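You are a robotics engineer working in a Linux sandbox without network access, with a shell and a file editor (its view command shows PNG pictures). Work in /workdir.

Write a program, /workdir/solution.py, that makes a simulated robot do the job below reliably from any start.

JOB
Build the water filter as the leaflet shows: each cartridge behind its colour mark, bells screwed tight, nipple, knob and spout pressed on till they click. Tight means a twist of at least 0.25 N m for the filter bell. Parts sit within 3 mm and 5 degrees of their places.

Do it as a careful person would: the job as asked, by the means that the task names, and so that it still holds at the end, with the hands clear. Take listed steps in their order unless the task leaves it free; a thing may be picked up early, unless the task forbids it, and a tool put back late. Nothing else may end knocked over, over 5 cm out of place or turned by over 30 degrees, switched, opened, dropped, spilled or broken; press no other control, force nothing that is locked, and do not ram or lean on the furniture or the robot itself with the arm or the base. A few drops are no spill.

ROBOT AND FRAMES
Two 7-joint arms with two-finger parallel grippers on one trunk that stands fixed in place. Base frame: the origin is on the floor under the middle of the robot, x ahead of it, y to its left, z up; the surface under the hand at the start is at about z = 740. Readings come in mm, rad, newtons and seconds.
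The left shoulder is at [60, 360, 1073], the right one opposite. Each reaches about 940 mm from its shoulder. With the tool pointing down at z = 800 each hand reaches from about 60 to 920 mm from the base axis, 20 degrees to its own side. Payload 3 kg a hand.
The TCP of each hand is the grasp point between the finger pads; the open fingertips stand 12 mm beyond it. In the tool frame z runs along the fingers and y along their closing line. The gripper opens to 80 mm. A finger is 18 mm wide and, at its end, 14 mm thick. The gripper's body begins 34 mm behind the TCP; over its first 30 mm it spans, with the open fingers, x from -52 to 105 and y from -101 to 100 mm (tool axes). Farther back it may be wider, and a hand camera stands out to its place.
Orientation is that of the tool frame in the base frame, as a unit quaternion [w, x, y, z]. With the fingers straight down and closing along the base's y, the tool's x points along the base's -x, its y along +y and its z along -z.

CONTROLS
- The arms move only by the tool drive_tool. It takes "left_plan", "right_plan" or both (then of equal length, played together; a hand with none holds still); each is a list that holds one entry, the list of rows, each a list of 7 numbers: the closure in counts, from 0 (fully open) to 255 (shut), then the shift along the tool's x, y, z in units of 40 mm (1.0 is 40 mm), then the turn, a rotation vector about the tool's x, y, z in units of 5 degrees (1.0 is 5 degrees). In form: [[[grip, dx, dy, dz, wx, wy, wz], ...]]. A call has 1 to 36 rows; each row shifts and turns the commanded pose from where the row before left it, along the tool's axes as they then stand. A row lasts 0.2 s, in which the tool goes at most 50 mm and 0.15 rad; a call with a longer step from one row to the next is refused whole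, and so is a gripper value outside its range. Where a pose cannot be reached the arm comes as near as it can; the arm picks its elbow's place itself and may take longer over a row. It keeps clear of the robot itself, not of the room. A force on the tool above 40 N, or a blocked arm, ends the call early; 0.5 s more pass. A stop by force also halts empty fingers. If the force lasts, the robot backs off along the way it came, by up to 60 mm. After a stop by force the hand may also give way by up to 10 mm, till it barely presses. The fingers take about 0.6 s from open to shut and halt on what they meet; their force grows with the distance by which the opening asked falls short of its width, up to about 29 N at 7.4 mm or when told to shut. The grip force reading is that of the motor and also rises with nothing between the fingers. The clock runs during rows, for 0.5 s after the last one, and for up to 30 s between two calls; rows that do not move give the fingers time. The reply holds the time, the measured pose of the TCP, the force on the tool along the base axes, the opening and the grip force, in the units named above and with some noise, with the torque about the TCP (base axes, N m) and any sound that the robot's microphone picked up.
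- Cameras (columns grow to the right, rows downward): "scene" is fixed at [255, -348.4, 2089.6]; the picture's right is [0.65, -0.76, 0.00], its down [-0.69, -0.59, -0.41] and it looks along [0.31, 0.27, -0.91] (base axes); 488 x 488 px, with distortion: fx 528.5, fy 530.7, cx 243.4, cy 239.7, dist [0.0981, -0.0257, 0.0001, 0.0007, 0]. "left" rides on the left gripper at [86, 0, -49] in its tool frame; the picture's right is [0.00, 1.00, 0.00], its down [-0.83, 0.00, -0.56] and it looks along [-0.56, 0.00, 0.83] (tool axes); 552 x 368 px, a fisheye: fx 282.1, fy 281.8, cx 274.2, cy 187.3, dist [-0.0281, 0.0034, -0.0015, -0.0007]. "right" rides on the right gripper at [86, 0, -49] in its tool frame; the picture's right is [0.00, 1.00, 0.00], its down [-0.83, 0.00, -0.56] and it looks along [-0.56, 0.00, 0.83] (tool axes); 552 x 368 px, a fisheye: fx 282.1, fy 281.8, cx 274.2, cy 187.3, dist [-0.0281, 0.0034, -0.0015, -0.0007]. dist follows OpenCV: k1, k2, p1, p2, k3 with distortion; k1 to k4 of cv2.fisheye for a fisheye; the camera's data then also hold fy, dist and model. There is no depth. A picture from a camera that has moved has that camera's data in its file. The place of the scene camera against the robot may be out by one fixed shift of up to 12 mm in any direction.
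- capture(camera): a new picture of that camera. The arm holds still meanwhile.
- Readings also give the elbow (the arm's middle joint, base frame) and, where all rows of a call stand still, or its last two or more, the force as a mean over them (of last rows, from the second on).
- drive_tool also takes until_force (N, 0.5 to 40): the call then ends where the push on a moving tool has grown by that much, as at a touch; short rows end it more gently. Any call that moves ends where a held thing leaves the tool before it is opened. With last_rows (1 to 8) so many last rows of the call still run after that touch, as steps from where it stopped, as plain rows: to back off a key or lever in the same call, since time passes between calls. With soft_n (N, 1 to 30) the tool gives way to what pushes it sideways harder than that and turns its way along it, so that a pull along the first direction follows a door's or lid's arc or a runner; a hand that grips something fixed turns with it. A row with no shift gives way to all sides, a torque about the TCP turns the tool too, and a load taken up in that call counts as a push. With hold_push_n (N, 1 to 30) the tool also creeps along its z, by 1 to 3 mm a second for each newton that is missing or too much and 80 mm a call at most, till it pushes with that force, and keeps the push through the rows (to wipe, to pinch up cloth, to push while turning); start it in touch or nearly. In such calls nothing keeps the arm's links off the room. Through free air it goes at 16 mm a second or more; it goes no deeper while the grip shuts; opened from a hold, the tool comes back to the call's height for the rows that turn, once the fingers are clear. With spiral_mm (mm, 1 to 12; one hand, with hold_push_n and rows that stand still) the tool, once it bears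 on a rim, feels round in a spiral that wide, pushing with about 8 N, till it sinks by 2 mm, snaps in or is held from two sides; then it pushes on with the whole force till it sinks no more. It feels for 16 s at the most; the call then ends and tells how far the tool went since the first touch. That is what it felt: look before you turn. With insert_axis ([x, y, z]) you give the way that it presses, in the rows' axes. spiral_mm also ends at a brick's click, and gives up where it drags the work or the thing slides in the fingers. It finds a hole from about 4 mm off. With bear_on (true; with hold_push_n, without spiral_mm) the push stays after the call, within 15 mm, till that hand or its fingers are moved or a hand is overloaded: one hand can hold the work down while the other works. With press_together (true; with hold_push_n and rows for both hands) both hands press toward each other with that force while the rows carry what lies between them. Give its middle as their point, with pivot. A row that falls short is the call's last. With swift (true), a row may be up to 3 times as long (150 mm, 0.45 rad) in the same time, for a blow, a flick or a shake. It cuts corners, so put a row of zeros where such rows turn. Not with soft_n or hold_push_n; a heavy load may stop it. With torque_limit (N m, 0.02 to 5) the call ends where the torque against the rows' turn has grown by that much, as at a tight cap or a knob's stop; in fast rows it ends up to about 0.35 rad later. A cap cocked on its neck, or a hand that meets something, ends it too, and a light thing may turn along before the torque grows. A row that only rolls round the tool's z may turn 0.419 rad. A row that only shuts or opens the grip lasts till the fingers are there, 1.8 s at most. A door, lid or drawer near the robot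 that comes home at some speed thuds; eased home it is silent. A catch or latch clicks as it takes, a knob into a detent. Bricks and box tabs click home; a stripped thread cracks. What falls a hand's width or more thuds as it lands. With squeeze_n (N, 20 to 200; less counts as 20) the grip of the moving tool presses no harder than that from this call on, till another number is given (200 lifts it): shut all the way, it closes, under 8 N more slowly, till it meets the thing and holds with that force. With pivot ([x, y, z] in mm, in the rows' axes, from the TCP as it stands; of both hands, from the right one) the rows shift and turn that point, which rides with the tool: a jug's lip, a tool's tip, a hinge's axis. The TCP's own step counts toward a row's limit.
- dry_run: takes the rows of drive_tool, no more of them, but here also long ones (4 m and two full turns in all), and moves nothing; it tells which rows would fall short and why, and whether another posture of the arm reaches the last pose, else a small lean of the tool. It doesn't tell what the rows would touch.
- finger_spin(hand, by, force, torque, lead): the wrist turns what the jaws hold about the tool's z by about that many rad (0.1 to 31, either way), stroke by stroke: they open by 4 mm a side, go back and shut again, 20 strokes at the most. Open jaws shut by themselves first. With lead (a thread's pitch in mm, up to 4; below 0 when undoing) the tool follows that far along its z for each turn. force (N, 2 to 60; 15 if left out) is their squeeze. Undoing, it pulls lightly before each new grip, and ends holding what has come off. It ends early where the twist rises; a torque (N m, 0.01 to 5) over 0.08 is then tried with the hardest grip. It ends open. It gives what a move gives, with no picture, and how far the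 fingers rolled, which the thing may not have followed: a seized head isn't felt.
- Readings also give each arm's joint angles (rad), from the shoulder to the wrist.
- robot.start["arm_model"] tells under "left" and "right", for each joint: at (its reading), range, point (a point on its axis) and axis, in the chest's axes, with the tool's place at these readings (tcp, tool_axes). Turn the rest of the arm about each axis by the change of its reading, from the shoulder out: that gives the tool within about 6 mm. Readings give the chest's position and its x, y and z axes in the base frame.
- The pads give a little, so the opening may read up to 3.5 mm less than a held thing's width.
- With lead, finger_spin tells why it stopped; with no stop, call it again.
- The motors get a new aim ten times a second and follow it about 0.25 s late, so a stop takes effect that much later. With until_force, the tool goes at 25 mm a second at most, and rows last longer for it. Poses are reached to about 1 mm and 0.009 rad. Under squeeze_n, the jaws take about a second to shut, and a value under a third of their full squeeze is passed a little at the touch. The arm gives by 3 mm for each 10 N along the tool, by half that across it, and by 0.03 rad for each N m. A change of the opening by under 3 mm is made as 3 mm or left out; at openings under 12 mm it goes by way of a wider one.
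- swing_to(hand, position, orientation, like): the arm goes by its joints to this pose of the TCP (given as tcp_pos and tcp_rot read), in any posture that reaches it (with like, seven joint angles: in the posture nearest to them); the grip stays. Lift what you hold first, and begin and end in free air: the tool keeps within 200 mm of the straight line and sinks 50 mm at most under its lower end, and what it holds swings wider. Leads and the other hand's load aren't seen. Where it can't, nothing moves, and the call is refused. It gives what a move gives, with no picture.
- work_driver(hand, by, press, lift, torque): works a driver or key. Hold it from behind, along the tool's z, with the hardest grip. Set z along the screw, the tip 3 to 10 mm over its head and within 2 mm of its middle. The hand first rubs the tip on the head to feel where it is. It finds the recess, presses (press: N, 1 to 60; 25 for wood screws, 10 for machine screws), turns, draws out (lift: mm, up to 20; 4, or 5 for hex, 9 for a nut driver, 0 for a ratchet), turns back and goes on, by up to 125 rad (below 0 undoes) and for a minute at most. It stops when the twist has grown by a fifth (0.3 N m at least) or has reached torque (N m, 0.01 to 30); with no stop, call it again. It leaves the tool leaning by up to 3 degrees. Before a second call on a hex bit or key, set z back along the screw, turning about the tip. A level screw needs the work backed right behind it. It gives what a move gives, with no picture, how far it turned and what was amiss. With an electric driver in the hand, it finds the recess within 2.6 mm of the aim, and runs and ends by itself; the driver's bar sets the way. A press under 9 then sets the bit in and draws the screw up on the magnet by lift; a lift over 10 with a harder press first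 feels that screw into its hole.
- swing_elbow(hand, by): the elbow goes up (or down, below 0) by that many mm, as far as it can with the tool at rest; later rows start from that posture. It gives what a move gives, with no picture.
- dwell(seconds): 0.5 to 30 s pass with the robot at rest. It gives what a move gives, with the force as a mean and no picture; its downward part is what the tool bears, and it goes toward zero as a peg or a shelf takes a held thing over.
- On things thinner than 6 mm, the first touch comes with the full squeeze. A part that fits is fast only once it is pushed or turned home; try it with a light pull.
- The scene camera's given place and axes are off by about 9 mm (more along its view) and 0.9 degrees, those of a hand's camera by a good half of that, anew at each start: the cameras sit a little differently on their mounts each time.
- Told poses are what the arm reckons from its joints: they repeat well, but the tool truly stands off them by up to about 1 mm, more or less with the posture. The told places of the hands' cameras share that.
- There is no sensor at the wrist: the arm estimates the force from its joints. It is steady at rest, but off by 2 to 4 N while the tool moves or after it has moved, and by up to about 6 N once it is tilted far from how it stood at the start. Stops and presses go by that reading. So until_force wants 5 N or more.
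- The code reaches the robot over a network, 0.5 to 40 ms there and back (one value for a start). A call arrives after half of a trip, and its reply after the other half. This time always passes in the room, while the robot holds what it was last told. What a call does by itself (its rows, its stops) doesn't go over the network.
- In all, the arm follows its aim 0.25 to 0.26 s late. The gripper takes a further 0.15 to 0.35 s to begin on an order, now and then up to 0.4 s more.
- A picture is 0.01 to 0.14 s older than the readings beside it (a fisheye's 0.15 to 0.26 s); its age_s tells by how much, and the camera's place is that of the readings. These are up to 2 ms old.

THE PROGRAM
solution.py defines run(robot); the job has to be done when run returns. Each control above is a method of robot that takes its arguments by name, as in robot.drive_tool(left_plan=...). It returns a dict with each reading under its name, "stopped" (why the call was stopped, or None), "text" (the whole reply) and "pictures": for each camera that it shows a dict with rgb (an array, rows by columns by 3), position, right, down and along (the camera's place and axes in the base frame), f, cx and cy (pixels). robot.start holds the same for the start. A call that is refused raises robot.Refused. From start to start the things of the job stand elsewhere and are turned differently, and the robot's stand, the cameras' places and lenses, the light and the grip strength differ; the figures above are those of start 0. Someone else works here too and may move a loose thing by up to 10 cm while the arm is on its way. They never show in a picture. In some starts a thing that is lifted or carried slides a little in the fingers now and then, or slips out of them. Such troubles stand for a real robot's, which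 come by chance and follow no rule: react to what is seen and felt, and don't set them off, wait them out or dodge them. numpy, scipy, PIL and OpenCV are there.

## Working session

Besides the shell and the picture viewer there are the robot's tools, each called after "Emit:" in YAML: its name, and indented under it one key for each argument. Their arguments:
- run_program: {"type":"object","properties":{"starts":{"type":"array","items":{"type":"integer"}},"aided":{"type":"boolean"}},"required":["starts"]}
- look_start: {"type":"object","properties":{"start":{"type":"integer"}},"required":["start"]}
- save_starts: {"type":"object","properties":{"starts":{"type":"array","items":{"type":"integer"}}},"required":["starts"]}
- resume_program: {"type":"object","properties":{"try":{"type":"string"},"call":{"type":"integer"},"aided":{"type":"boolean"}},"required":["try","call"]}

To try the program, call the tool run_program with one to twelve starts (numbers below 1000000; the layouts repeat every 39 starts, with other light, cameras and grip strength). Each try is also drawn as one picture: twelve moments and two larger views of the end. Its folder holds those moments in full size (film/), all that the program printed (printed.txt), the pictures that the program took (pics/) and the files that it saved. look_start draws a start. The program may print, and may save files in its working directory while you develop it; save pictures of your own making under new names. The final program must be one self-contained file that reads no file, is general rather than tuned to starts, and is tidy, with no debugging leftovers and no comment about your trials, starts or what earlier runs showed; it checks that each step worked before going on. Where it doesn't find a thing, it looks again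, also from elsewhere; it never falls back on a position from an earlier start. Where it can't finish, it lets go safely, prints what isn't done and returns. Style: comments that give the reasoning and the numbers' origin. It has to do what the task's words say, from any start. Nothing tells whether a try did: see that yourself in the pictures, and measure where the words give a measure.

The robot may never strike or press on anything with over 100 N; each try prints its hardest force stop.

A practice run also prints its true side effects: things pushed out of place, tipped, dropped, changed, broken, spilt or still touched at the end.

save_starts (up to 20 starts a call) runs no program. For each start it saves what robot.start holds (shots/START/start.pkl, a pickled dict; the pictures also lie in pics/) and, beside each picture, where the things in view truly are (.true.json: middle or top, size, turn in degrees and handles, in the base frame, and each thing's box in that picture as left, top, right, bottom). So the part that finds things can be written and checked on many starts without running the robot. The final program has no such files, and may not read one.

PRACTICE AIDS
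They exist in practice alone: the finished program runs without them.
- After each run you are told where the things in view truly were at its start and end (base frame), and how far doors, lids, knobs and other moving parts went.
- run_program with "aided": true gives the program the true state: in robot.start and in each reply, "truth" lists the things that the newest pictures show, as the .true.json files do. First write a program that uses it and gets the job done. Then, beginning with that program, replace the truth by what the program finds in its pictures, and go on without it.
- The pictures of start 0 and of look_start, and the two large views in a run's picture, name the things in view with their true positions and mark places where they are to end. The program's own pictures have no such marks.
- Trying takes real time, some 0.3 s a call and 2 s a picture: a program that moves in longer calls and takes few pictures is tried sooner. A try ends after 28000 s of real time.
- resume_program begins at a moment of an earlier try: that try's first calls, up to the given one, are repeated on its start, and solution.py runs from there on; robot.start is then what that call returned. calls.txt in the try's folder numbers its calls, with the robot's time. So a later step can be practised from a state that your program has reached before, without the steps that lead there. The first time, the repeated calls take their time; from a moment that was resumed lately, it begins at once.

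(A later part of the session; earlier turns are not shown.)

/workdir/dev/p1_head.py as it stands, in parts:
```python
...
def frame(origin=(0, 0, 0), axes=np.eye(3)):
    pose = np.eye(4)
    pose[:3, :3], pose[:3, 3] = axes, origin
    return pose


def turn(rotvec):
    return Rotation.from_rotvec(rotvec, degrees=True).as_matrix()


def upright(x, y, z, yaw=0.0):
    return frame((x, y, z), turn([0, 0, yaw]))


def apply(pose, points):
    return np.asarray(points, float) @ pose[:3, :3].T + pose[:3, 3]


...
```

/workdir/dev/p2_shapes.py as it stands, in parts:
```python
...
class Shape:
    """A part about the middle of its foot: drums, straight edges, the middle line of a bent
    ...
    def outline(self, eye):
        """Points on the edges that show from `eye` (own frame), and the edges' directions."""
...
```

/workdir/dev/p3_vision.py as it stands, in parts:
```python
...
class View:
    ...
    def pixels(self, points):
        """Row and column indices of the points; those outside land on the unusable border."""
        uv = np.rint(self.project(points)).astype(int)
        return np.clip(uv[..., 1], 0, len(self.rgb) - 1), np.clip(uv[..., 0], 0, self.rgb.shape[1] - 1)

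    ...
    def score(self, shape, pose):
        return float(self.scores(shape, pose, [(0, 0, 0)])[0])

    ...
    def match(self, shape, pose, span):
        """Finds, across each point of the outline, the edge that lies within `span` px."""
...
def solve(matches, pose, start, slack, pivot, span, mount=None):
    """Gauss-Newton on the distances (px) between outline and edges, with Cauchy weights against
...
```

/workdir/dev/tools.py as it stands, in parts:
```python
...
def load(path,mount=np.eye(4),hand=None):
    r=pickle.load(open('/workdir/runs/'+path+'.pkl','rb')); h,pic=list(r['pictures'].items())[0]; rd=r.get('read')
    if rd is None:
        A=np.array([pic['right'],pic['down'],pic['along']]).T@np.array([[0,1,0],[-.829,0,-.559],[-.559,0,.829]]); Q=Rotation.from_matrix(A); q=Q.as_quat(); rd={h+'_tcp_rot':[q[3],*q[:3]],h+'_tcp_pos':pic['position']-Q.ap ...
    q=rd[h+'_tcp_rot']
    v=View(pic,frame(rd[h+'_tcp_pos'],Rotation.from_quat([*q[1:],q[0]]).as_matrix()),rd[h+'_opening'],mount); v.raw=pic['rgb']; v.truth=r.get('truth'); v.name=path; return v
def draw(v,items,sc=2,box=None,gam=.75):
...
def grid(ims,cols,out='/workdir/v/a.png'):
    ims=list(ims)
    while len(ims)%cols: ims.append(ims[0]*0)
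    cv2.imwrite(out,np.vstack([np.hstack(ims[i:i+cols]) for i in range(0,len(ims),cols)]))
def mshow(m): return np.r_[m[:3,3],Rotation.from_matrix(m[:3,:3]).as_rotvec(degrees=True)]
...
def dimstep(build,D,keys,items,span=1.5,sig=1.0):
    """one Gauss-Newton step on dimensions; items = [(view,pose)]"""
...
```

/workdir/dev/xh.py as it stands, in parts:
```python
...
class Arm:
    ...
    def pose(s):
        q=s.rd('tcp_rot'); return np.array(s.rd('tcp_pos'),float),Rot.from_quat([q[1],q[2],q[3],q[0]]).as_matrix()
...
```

View /workdir/v/a.png

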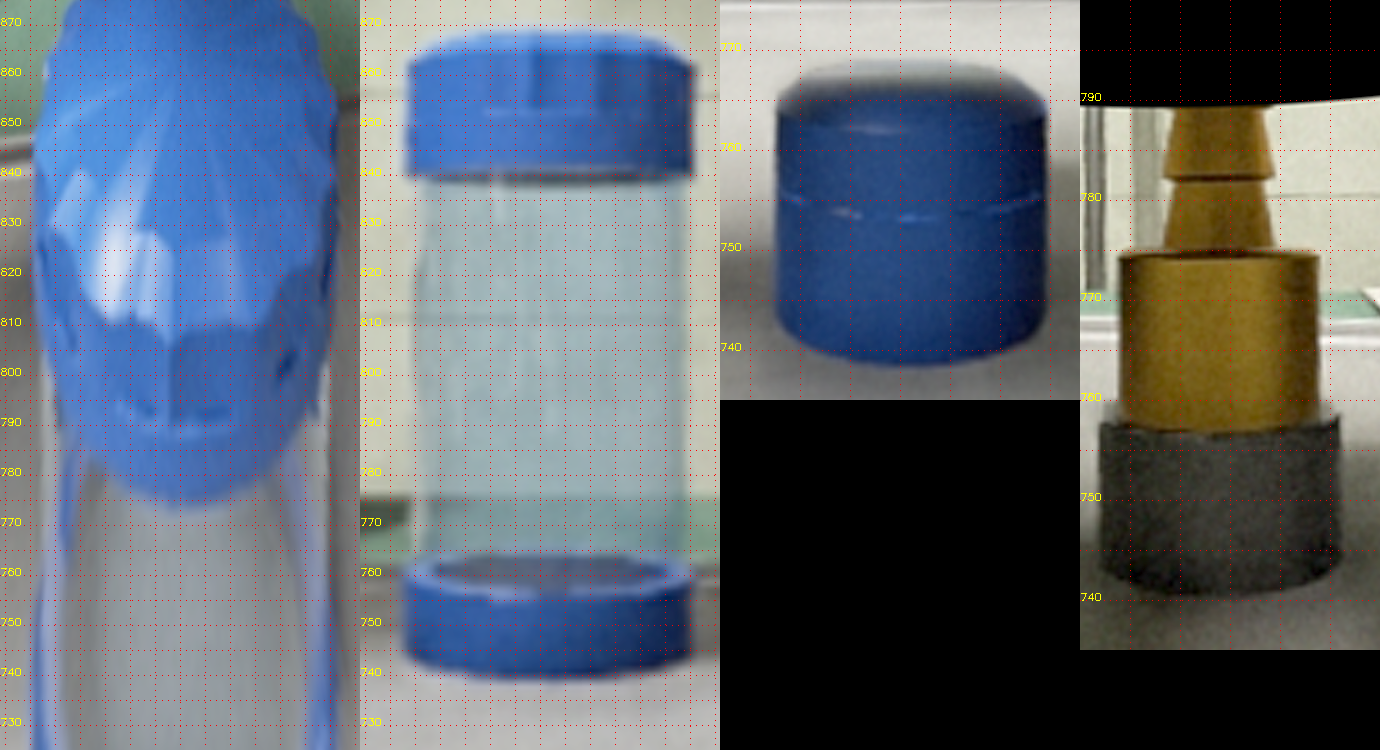

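```bash
cd /workdir/dev; cat > t_parts.py <<'EOF'
from tools import *
import glob
cal=pickle.load(open('cal.pkl','rb')); ML,MR=cal[0,'left'][1],cal[0,'right'][1]
def L(*pats,m=ML): return [load(p[14:-4],m) for pat in pats for p in sorted(glob.glob('/workdir/runs/'+pat+'.pkl'))]
def ring(D): return Shape([Drum(D['ro'],0,D['h'],'sfb'),Drum(D['ri'],0,0,'b'),Drum(D['ri'],D['h'],D['h'],'n')])
def cart(D): return Shape([Drum(D['r'],0,D['h'],'sfbo'),Drum(D['ri'],D['h'],D['h'],'nb')])
def bell(D): return Shape([Drum(D['rf'],0,D['hf'],'sfo'),Drum(D['ri'],D['hf'],D['hf'],'n'),Drum(26,16,96,'o'),Drum(D['rc'],D['c0'],D['c1'],'sfbo')])
def knob(D): return Shape([Drum(D['r'],0,D['h'],'sfbo')])
def nip(D): return Shape([Drum(D['r'],D['c0'],D['c1'],'sfbo'),Drum(D['rb'],D['c1'],D['b1'],'so'),Drum(D['rt'],D['b1'],D['b1'],'b')])
def path(D):
    a=np.radians(np.linspace(0,90,7)); h,R1,R2,w,e=D['h'],D['R1'],D['R2'],D['w'],D['e']
    return [(0,0,D['c1'])]+[(R1*(1-np.cos(t)),0,h-R1+R1*np.sin(t)) for t in a]+[(w-R2+R2*np.sin(t),0,h-R2+R2*np.cos(t)) for t in a]+[(w,0,e)]
def spout(D): return Shape([Drum(D['r'],D['c0'],D['c1'],'sfbo')],tube=path(D))
def joint(build,D,keys,objs,slack=(5,5,0,0,0,0),n=5):
    poses=[p for p,_ in objs]
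    for it in range(n):
        S=build(D)
        for i,(p0,vs) in enumerate(objs):
            for sp in ((4,3,2) if it==0 else (2,)): poses[i]=solve([v.match(S,poses[i],sp) for v in vs],poses[i],p0,slack,(0,0,0),sp)[0]
        D,med=dimstep(build,D,keys,[(v,p) for p,(_,vs) in zip(poses,objs) for v in vs],span=3 if it<2 else 2)
    print(build.__name__,round(med,2),D); S=build(D)
    for p,(p0,vs) in zip(poses,objs):
        print('  ',mshow(p),*['%s%.2f'%((lambda g:(g.pose[:2,3]-p[:2,3]).round(1))(v.fit(S,p,(5,5,0,0,0,0))),v.score(S,p)) for v in vs])
    return S,poses
if __name__=='__main__':
    lv=L('004_start0/part_left*','003_start0/cart0','003_start0/ring?','003_start0/nip?'); rv=L('004_start0/part_right*','003_start0/bell?','003_start0/knob?','003_start0/spout?',m=MR); ims=[]
    def vis(S,p,vs): return [v for v in vs if v.usable[v.pixels(apply(p,v.outline(S,p)[0]))].mean()>.7]
    def do(build,D,keys,ps,vs,**k):
        objs=[(p,vis(build(D),p,vs)) for p in ps]; S,poses=joint(build,D,keys or list(D),objs,**k); vv=sorted(objs[0][1],key=lambda v:np.linalg.norm(v.eye-poses[0][:3,3])); ims.extend(draw(v,[(S,poses[0])],2,(250,330)) for v in (vv[0],vv[len(vv)//2]))
    do(ring,dict(ro=29,ri=24.5,h=4),None,[upright(589,300,752),upright(598,387,752),upright(579,212,752)],lv)
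    do(cart,dict(r=18,h=96,ri=7),None,[upright(776,280,744),upright(766,192,744),upright(785,367,744)],lv)
    do(nip,dict(r=10,c0=12,c1=28.5,rb=5.2,b1=48,rt=4.6),None,[upright(679,220,746)],lv+L('012_start0/n[012]'))
    do(bell,dict(rf=29,hf=16,ri=25,rc=29,c0=96,c1=118),None,[upright(754,-329,744),upright(750,-241,744),upright(757,-417,744)],rv)
    do(knob,dict(r=13.5,h=20.5),None,[upright(576,-266,744)],rv+L('013_start0/k[012]',m=MR))
    do(spout,dict(r=10,c0=13,c1=37,h=139,R1=26,R2=20,w=63,e=103),None,[upright(598.5,-354.5,745,-88)@frame(axes=turn([0,2.2,0]))],rv+L('013_start0/k[01]','014_start0/s[0-4]',m=MR),slack=(5,5,0,3,3,5),n=8)
    grid(ims,6)
EOF
python3 t_parts.py
```

```text
ring 0.52 {'ro': 28.88, 'ri': 24.64, 'h': 4.41}
   [588.27 299.62 752.     0.    -0.     0.  ] [0.3 0.1]0.38 [0.  0.3]0.55 [-0.4 -0.9]0.74 [-0.5 -0.1]0.85 [-0.6 -0.6]0.72 [ 0.7 -0.1]0.38 [-0.3 -0.6]0.54 [-0.4 -0.7]0.88 [-0.2  1. ]0.61
   [597.47 387.46 752.    -0.    -0.     0.  ] [0.2 0. ]0.80 [-0.3  0.5]0.84 [-0.4 -1.3]0.75 [-0.6 -0. ]0.80 [-0.7 -1.1]0.70 [0.5 0.4]0.68 [-0.8 -0.7]0.49
   [579.64 211.49 752.     0.     0.     0.  ] [0.1 0.3]0.61 [-0.2  0.5]0.57 [-0.9 -0.1]0.74 [ 0.4 -0.3]0.69 [ 0.3 -1. ]0.48 [-0.1 -0. ]0.38
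cart 0.43 {'r': 17.87, 'h': 96.97, 'ri': 7.27}
   [774.87 279.49 744.    -0.    -0.     0.  ] [ 0.6 -0.2]0.80 [ 0.1 -0.3]0.70 [-0.8  0.3]0.52 [-0.3  0.3]0.71 [ 1.1 -1.2]0.57 [-1.2 -0.7]0.40 [-2.3  0.1]0.62
   [766.08 192.17 744.    -0.    -0.    -0.  ] [ 0.4 -0.5]0.89 [-0.2 -0.2]0.90 [0.  0.3]0.83 [0.1 0.3]0.92 [ 1.5 -1.4]0.73 [-0.5 -0.6]0.82 [ 4.1 -0.8]0.75
   [784.18 367.1  744.    -0.    -0.    -0.  ] [0.2 0.1]0.86 [-0.1 -0.4]0.67 [-0.3  0.3]0.72 [ 2.4 -0.6]0.50 [-2.4 -0.5]0.89
nip 0.67 {'r': 9.94, 'c0': 12.25, 'c1': 28.45, 'rb': 5.16, 'b1': 49.58, 'rt': 4.3}
   [678.27 219.71 746.     0.    -0.     0.  ] [1.1 0.5]0.72 [ 0.1 -1. ]0.68 [0. 0.]0.64 [-0.4 -0.8]0.70 [ 0.6 -0.7]0.17 [ 2.9 -1.5]0.61 [ 0.6 -0.6]0.29 [ 0.3 -0.2]0.63 [-0.9 -0.3]0.72 [-0.1  0.1]0.71 [0.5 0.4]0.60
bell 0.52 {'rf': 28.79, 'hf': 17.08, 'ri': 26.44, 'rc': 28.56, 'c0': 93.75, 'c1': 116.62}
   [ 753.01 -329.12  744.      0.     -0.     -0.  ] [0.  0.3]0.80 [-0.1  0.1]0.77 [-0.1 -0.2]0.81 [ 0.6 -0.2]0.87 [ 0.9 -0.6]0.81 [ 0.5 -0.4]0.86 [0.2 0.3]0.79 [-1.3  1.1]0.75 [ 5.2 -0.7]0.67 [-0.9 -0.4]0.87
   [ 750.03 -240.94  744.      0.      0.      0.  ] [-0.1  0.2]0.82 [0.  0.3]0.63 [-0.4 -0.6]0.75 [ 1.  -0.7]0.79 [ 0.5 -0.1]0.83 [0.3 0.1]0.81 [-1.1  0.3]0.84 [6.9 0.6]0.72
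   [ 756.06 -417.25  744.      0.     -0.     -0.  ] [ 0.1 -0. ]0.84 [-0.2  0.1]0.78 [-0.1 -0.6]0.60 [ 1.  -0.5]0.84 [ 0.7 -0.6]0.84 [ 0.6 -0.5]0.86 [0.1 0.8]0.82 [-1.3  1.9]0.78 [ 3.5 -1.4]0.48 [-1.  -0.4]0.86
knob 0.43 {'r': 13.14, 'h': 21.14}
   [ 575.59 -265.71  744.     -0.      0.      0.  ] [-0.2  0.6]0.95 [-0.3 -0.1]0.80 [ 0.2 -0.6]0.92 [-0.3  0.1]0.88 [-0.  -0.2]0.88 [ 2.3 -0. ]0.86 [2.8 1.3]0.79 [-1.  -0.3]0.77 [0.1 0.4]0.88 [0.2 0. ]0.90 [ 1.5 -0.1]0.86
spout 0.37 {'r': 9.87, 'c0': 13.45, 'c1': 36.43, 'h': 139.41, 'R1': 30.93, 'R2': 18.27, 'w': 62.18, 'e': 103.0}
   [ 598.86 -354.65  745.      1.92    1.83  -88.11] [0.1 0.3]0.64 [ 0.4 -0.1]0.72 [ 0.1 -0. ]0.77 [-0.3 -0. ]0.55 [-1.1  0. ]0.69 [ 0.2 -0.1]0.55 [ 0.3 -0. ]0.69 [ 0.4 -0. ]0.76 [ 0.1 -0.1]0.82 [ 0.1 -0. ]0.81 [-0.1  0.1]0.84
```

```bash
cd /workdir; ls dev runs; cat dev/p1_head.py dev/p2_shapes.py
```

```text
dev:
cal.pkl
crop.py
explore_head.py
fitbase.py
fitbase2.py
fitlib.py
fitspout.py
geo.py
lay.py
mont.py
p0.pkl
p1_head.py
p2_shapes.py
p3_vision.py
ps.pkl
rect.py
rs.py
t_base.py
t_base2.py
t_parts.py
t_prof.py
tools.py
xh.py

runs:
003_start0
004_start0
005_start0
006_start0
007_start0
008_start0
009_start0
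010_start0
011_start0
012_start0
013_start0
014_start0
015_start0
016_start12
016_start13
016_start22
016_start27
016_start31
016_start7
"""Builds the water filter: seal rings, cartridges, bells, then nipple, knob and spout.

Things are found with the hand cameras, by laying the outline of each part's known shape
over the edges in the picture. Lengths are in mm, angles in degrees, poses are 4 x 4 matrices.
"""
from collections import namedtuple
from dataclasses import dataclass, field, replace
from functools import cached_property

import cv2
import numpy as np
from scipy.spatial.transform import Rotation


# ---------------------------------------------------------------- geometry

def frame(origin=(0, 0, 0), axes=np.eye(3)):
    pose = np.eye(4)
    pose[:3, :3], pose[:3, 3] = axes, origin
    return pose


def turn(rotvec):
    return Rotation.from_rotvec(rotvec, degrees=True).as_matrix()


def upright(x, y, z, yaw=0.0):
    return frame((x, y, z), turn([0, 0, yaw]))


def apply(pose, points):
    return np.asarray(points, float) @ pose[:3, :3].T + pose[:3, 3]


def inverse(pose):
    return frame(-pose[:3, :3].T @ pose[:3, 3], pose[:3, :3].T)


def nudge(pose, twist, pivot):
    """The pose shifted by twist[:3] and turned by twist[3:] about the point pivot."""
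    return frame(pivot + twist[:3], turn(twist[3:])) @ frame(-np.asarray(pivot)) @ pose


def yaw_of(pose):
    return np.degrees(np.arctan2(pose[1, 0], pose[0, 0]))


def unit(v):
    return v / (np.linalg.norm(v, axis=-1, keepdims=True) + 1e-9)


def gap(a, b):
    """Distance between two points as seen from above."""
    return float(np.hypot(a[0] - b[0], a[1] - b[1]))


# ---------------------------------------------------------------- shapes

# An upright cylinder of a part. The letters in `edges` tell which of its edges show well:
# s its two sides, f the near half of its foot, n and b the near and the back half of its top
# rim; with o it is opaque and hides what lies behind it.
Drum = namedtuple("Drum", "r low high edges x y", defaults=(0.0, 0.0))
TUBE_R = 5.0


@dataclass
class Shape:
    """A part about the middle of its foot: drums, straight edges, the middle line of a bent
    tube, and spots (colour, point) that tell it from things of a like outline."""
    drums: list
    spots: list = field(default_factory=list)
    lines: list = field(default_factory=list)
    tube: list = field(default_factory=list)

    def outline(self, eye):
        """Points on the edges that show from `eye` (own frame), and the edges' directions."""
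        spacing = np.linalg.norm(eye) / 90      # about 3 px
        pieces = [segment(a, b, spacing) for a, b in self.lines]
        for d in self.drums:
            facing = np.arctan2(eye[1] - d.y, eye[0] - d.x)
            side = np.arccos(min(1.0, d.r / (gap(eye, (d.x, d.y)) + 1e-9)))
            if "s" in d.edges and side > 0.3:
                for a in (facing - side, facing + side):
                    x, y = d.x + d.r * np.cos(a), d.y + d.r * np.sin(a)
                    pieces.append(segment((x, y, d.low), (x, y, d.high), spacing))
            if "f" in d.edges:
                pieces.append(arc(d, d.low, facing, side, spacing))
            if "n" in d.edges:
                pieces.append(arc(d, d.high, facing, side, spacing))
            if "b" in d.edges and eye[2] > d.high:
                pieces.append(arc(d, d.high, facing + np.pi, np.pi - side, spacing))
        for a, b in zip(self.tube, self.tube[1:]):
            middle, along = segment(a, b, 1.5 * spacing)
            across = np.cross(along, unit(middle - eye))
            clear = np.linalg.norm(across, axis=1) > 0.4    # a tube seen end on has no sides
            pieces += [((middle + s * TUBE_R * unit(across))[clear], along[clear]) for s in (-1, 1)]
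        points, along = (np.vstack(column) for column in zip(*pieces))
        seen = ~self.hides(points, eye, -0.4)
        return points[seen], along[seen]

    def hides(self, points, eye, margin):
        """Which of the points lie behind this shape, grown by `margin` (all in its own frame)."""
        ray = eye - points
        rise = np.where(np.abs(ray[:, 2]) < 1e-6, 1e-6, ray[:, 2])
        hidden = np.zeros(len(points), bool)
        for d in self.drums:
            if "o" in d.edges:
                ends = (np.array([[d.low - margin], [d.high + margin]]) - points[:, 2]) / rise
                first, last = np.maximum(ends.min(0), 0), np.minimum(ends.max(0), 1)
                to_axis = np.array([d.x, d.y]) - points[:, :2]
                t = (to_axis * ray[:, :2]).sum(1) / ((ray[:, :2] ** 2).sum(1) + 1e-9)
                miss = to_axis - np.clip(t, first, last)[:, None] * ray[:, :2]
                hidden |= (first < last) & (np.linalg.norm(miss, axis=1) < d.r + margin)
        for a, b in zip(self.tube, self.tube[1:]):
            for centre in segment(a, b, 4.0)[0]:
                t = np.clip(((centre - points) * ray).sum(1) / (ray ** 2).sum(1), 0, 1)
                hidden |= np.linalg.norm(points + t[:, None] * ray - centre, axis=1) < TUBE_R + margin
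        return hidden


def fractions(length, spacing):
    n = int(np.ceil(length / spacing))
    return (np.arange(n) + 0.5) / max(n, 1)


def segment(a, b, spacing):
    a, b = np.array(a, float), np.array(b, float)
    t = fractions(np.linalg.norm(b - a), spacing)
    return a + t[:, None] * (b - a), np.tile(unit(b - a), (len(t), 1))


def arc(drum, z, middle, half, spacing):
    a = middle + half * (2 * fractions(2 * half * drum.r, spacing) - 1)
    c, s = np.cos(a), np.sin(a)
    return (np.stack([drum.x + drum.r * c, drum.y + drum.r * s, z + 0 * a], 1),
            np.stack([-s, c, 0 * a], 1))
```

```bash
cd /workdir; cat dev/p3_vision.py
```

```text
# ---------------------------------------------------------------- vision

# Colours by the ratios of their channels, wide enough for any colour cast. Dark and pale
# overlap, since the hand's shadow can take most of the light.
COLOURS = {
    "blue": lambda r, g, b: (b > 1.45 * r + 6) & (b > 1.1 * g),
    "brass": lambda r, g, b: (b < 0.6 * r) & (g > 0.5 * r) & (g < 1.15 * r),
    "orange": lambda r, g, b: (b < 0.6 * r) & (g < 0.7 * r) & (r > 30),
    "black": lambda r, g, b: np.maximum(r, b) < 80,
    "white": lambda r, g, b: (g > 50) & (b > 0.62 * g) & (r > 0.7 * g) & (np.maximum(r, b) < 1.35 * g),
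}

Edges = namedtuple("Edges", "view points found normals weights")
Sighting = namedtuple("Sighting", "pose score")


class View:
    """One picture of a hand's fisheye camera, with the hand's state at that moment."""

    def __init__(self, picture, tool, opening, mount):
        self.rgb = cv2.GaussianBlur(picture["rgb"].astype(np.float32), (0, 0), 0.7)
        axes = Rotation.from_matrix(np.array([picture[k] for k in ("right", "down", "along")]).T)
        self.told = frame(picture["position"], axes.as_matrix())
        self.focal = np.array([picture["f"], picture["fy"]])
        self.centre = np.array([picture["cx"], picture["cy"]])
        self.bend = [*picture["dist"][::-1], 1.0]
        self.tool, self.opening = tool, opening
        self.in_front = []      # (shape, pose) of things that may hide what is looked for
        self.set_mount(mount)

    def set_mount(self, mount):
        """`mount` is the camera's true pose in the frame of its told one."""
        self.camera = self.told @ mount
        self.eye = self.camera[:3, 3]
        # Usable: inside the lens circle and off the fingers. A finger is its tip (18 x 14 mm)
        # and the link that flares out from it toward the gripper's body.
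        self.usable = np.zeros(self.rgb.shape[:2], np.uint8)
        cv2.circle(self.usable, tuple(int(c) for c in self.centre), 290, 1, -1)
        self.usable[:3] = self.usable[-3:] = self.usable[:, :3] = self.usable[:, -3:] = 0
        for side in (-1, 1):
            for section in (((-1, 13), (15, 13), (18, -8), (-1, -8)), ((6, -6), (18, -2), (48, -34), (22, -34))):
                corners = [(x, side * (self.opening / 2 + y), z) for x in (-10, 10) for y, z in section]
                hull = cv2.convexHull(np.int32(np.round(self.project(apply(self.tool, corners)))))
                cv2.fillConvexPoly(self.usable, hull, 0)

    def project(self, points):
        p = (points - self.eye) @ self.camera[:3, :3]
        off = np.hypot(p[..., 0], p[..., 1]) + 1e-9
        angle = np.arctan2(off, p[..., 2])
        return p[..., :2] * (angle * np.polyval(self.bend, angle ** 2) / off)[..., None] * self.focal + self.centre

    def pixels(self, points):
        """Row and column indices of the points; those outside land on the unusable border."""
        uv = np.rint(self.project(points)).astype(int)
        return np.clip(uv[..., 1], 0, len(self.rgb) - 1), np.clip(uv[..., 0], 0, self.rgb.shape[1] - 1)

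    def colour(self, points):
        return self.rgb[self.pixels(points)]

    @cached_property
    def directions(self):
        """For each pixel, the doubled angle of the colour's gradient as a complex number. Its
        size nears 1 on any edge with a step of over a tenth of the brightness there."""
        gx, gy = (cv2.Sobel(self.rgb, cv2.CV_32F, *d, scale=1 / 8) for d in ((1, 0), (0, 1)))
        xx, yy, xy = (cv2.GaussianBlur((a * b).sum(2), (0, 0), 0.6) for a, b in ((gx, gx), (gy, gy), (gx, gy)))
        floor = (1.5 + 0.05 * self.rgb.mean(2)) ** 2
        return (xx - yy + 2j * xy) / (xx + yy + floor)

    def outline(self, shape, pose):
        """The shape's outline: points in its own frame, and their normals in the picture."""
        points, along = shape.outline(apply(inverse(pose), self.eye))
        world = apply(pose, points)
        seen = np.ones(len(points), bool)
        for other, place in self.in_front:
            if other is not shape:
                back = inverse(place)
                seen &= ~other.hides(apply(back, world), apply(back, self.eye), 2.0)
        tangent = unit(self.project(world + 0.1 * along @ pose[:3, :3].T) - self.project(world))
        return points[seen], np.stack([-tangent[seen, 1], tangent[seen, 0]], 1)

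    def scores(self, shape, pose, shifts):
        """For each shift of the pose, how well the picture's edges run along the outline (0 to 1).
        An outline that is mostly out of view scores low."""
        points, normals = self.outline(shape, pose)
        at = self.pixels(apply(pose, points) + np.asarray(shifts)[:, None])
        usable = self.usable[at]
        agree = (self.directions[at] * (normals[:, 0] - 1j * normals[:, 1]) ** 2).real
        return (agree * usable).sum(1) / np.maximum(usable.sum(1), max(0.5 * len(points), 12))

    def score(self, shape, pose):
        return float(self.scores(shape, pose, [(0, 0, 0)])[0])

    def coloured(self, shape, pose, shifts):
        """For each shift of the pose: do most of the shape's spots in view have their colour?"""
        right, seen = np.zeros((2, len(shifts)))
        for colour, point in shape.spots:
            at = self.pixels(apply(pose, point) + shifts)
            right += COLOURS[colour](*self.rgb[at].T) * self.usable[at]
            seen += self.usable[at]
        return right >= 0.7 * np.maximum(seen, min(1, len(shape.spots)))

    def search(self, shape, guess, reach, turns=(0,), count=1):
        """The best sightings of the shape within `reach` of the guess, at its height and turned
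        about the vertical by one of `turns`, on a grid of about 1.3 px."""
        step = 1.3 * np.linalg.norm(guess[:3, 3] - self.eye) / self.focal[0]
        ticks = np.arange(-(reach // step), reach // step + 1) * step
        grid = np.stack(np.meshgrid(ticks, ticks, [0.0]), -1).reshape(-1, 3)
        hits = []
        for angle in turns:
            pose = nudge(guess, np.array([0, 0, 0, 0, 0, angle]), guess[:3, 3])
            shifts = grid[self.coloured(shape, pose, grid)]
            # The outline changes little within 40 mm, so one serves each tile of that size.
            tiles, member = np.unique(np.rint(shifts / 40) * 40, axis=0, return_inverse=True)
            for i, tile in enumerate(tiles):
                inside = shifts[member.ravel() == i]
                scores = self.scores(shape, frame(tile) @ pose, inside - tile)
                hits.append(Sighting(frame(inside[scores.argmax()]) @ pose, scores.max()))
        best = []
        for hit in sorted(hits, key=lambda h: -h.score):
            if len(best) < count and all(gap(hit.pose[:3, 3], b.pose[:3, 3]) > 25 for b in best):
                best.append(hit)
        return best

    def match(self, shape, pose, span):
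        """Finds, across each point of the outline, the edge that lies within `span` px."""
        points, normals = self.outline(shape, pose)
        world = apply(pose, points)
        keep = self.usable[self.pixels(world)] > 0
        if not keep.any():
            return Edges(self, points[keep], normals[keep], normals[keep], np.zeros(0))
        points, normals, uv = points[keep], normals[keep], self.project(world[keep])
        steps = np.arange(-span - 0.75, span + 0.76, 0.25)
        profile = 0
        for aside in (-1, 0, 1):
            at = uv[:, None] + steps[:, None] * normals[:, None] + aside * normals[:, None, ::-1] * [1, -1]
            profile = profile + cv2.remap(self.rgb, np.float32(at), None, cv2.INTER_CUBIC) / 3
        slope = np.linalg.norm(profile[:, 4:] - profile[:, :-4], axis=2)
        before, peak, after, steps = slope[:, :-2], slope[:, 1:-1], slope[:, 2:], steps[3:-3]
        strength = peak / (1.5 + 0.05 * profile.mean((1, 2)))[:, None]
        merit = np.sqrt(strength) * np.exp(-0.5 * (steps / span) ** 2) * (peak >= before) * (peak > after)
        pick = np.arange(len(uv)), merit.argmax(1)
        vertex = (before - after)[pick] / np.minimum((before - 2 * peak + after)[pick], -1e-6)
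        offset = steps[pick[1]] + 0.125 * np.clip(vertex, -1, 1)
        weights = np.clip(strength[pick] / 2 - 0.2, 0, 1) * (merit[pick] > 0)
        return Edges(self, points, uv + offset[:, None] * normals, normals, weights)

    def fit(self, shape, pose, slack, pivot=(0, 0, 0), spans=(3, 2, 1.5)):
        """Refines a pose on the edges. `slack` tells how far it may plausibly be off in x, y, z
        and about them, at the shape's point `pivot`."""
        start = pose
        for span in spans:
            pose = solve([self.match(shape, pose, span)], pose, start, slack, pivot, span)[0]
        return Sighting(pose, self.score(shape, pose))


def solve(matches, pose, start, slack, pivot, span, mount=None):
    """Gauss-Newton on the distances (px) between outline and edges, with Cauchy weights against
    stray edges. If a camera mount is given, it is solved for as well. Returns pose and mount."""
    sigma = np.r_[np.maximum(slack, 1e-3), (10, 10, 10, 1, 1, 1) if mount is not None else np.full(6, 1e-3)]
    for scale in np.array([3, 1.5, 1, 1]) * max(0.35, span / 5):
        centre = apply(pose, pivot)
        drift = np.r_[centre - apply(start, pivot),
                      Rotation.from_matrix(pose[:3, :3] @ start[:3, :3].T).as_rotvec(degrees=True), np.zeros(6)]
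        rows, errors = [np.diag(1 / sigma)], [drift / sigma]
        for view, points, found, normals, weights in matches:
            world = apply(pose, points)
            uv = view.project(world)
            error = ((uv - found) * normals).sum(1)
            slope = np.stack([((view.project(world + 0.01 * e) - uv) * normals).sum(1) * 100 for e in np.eye(3)], 1)
            axes = view.camera[:3, :3]
            row = np.hstack([slope, np.radians(np.cross(world - centre, slope)),
                             -slope @ axes, -np.radians(np.cross(world - view.eye, slope)) @ axes])
            trust = weights / np.sqrt(1 + (error / scale) ** 2)
            rows.append(row * trust[:, None])
            errors.append(error * trust)
        step = -np.linalg.lstsq(np.vstack(rows), np.concatenate(errors), rcond=None)[0]
        pose = nudge(pose, step[:6], centre)
        if mount is not None:
            mount = mount @ frame(step[6:9], turn(step[9:]))
            for edges in matches:
                edges.view.set_mount(mount)
    return pose, mount
```

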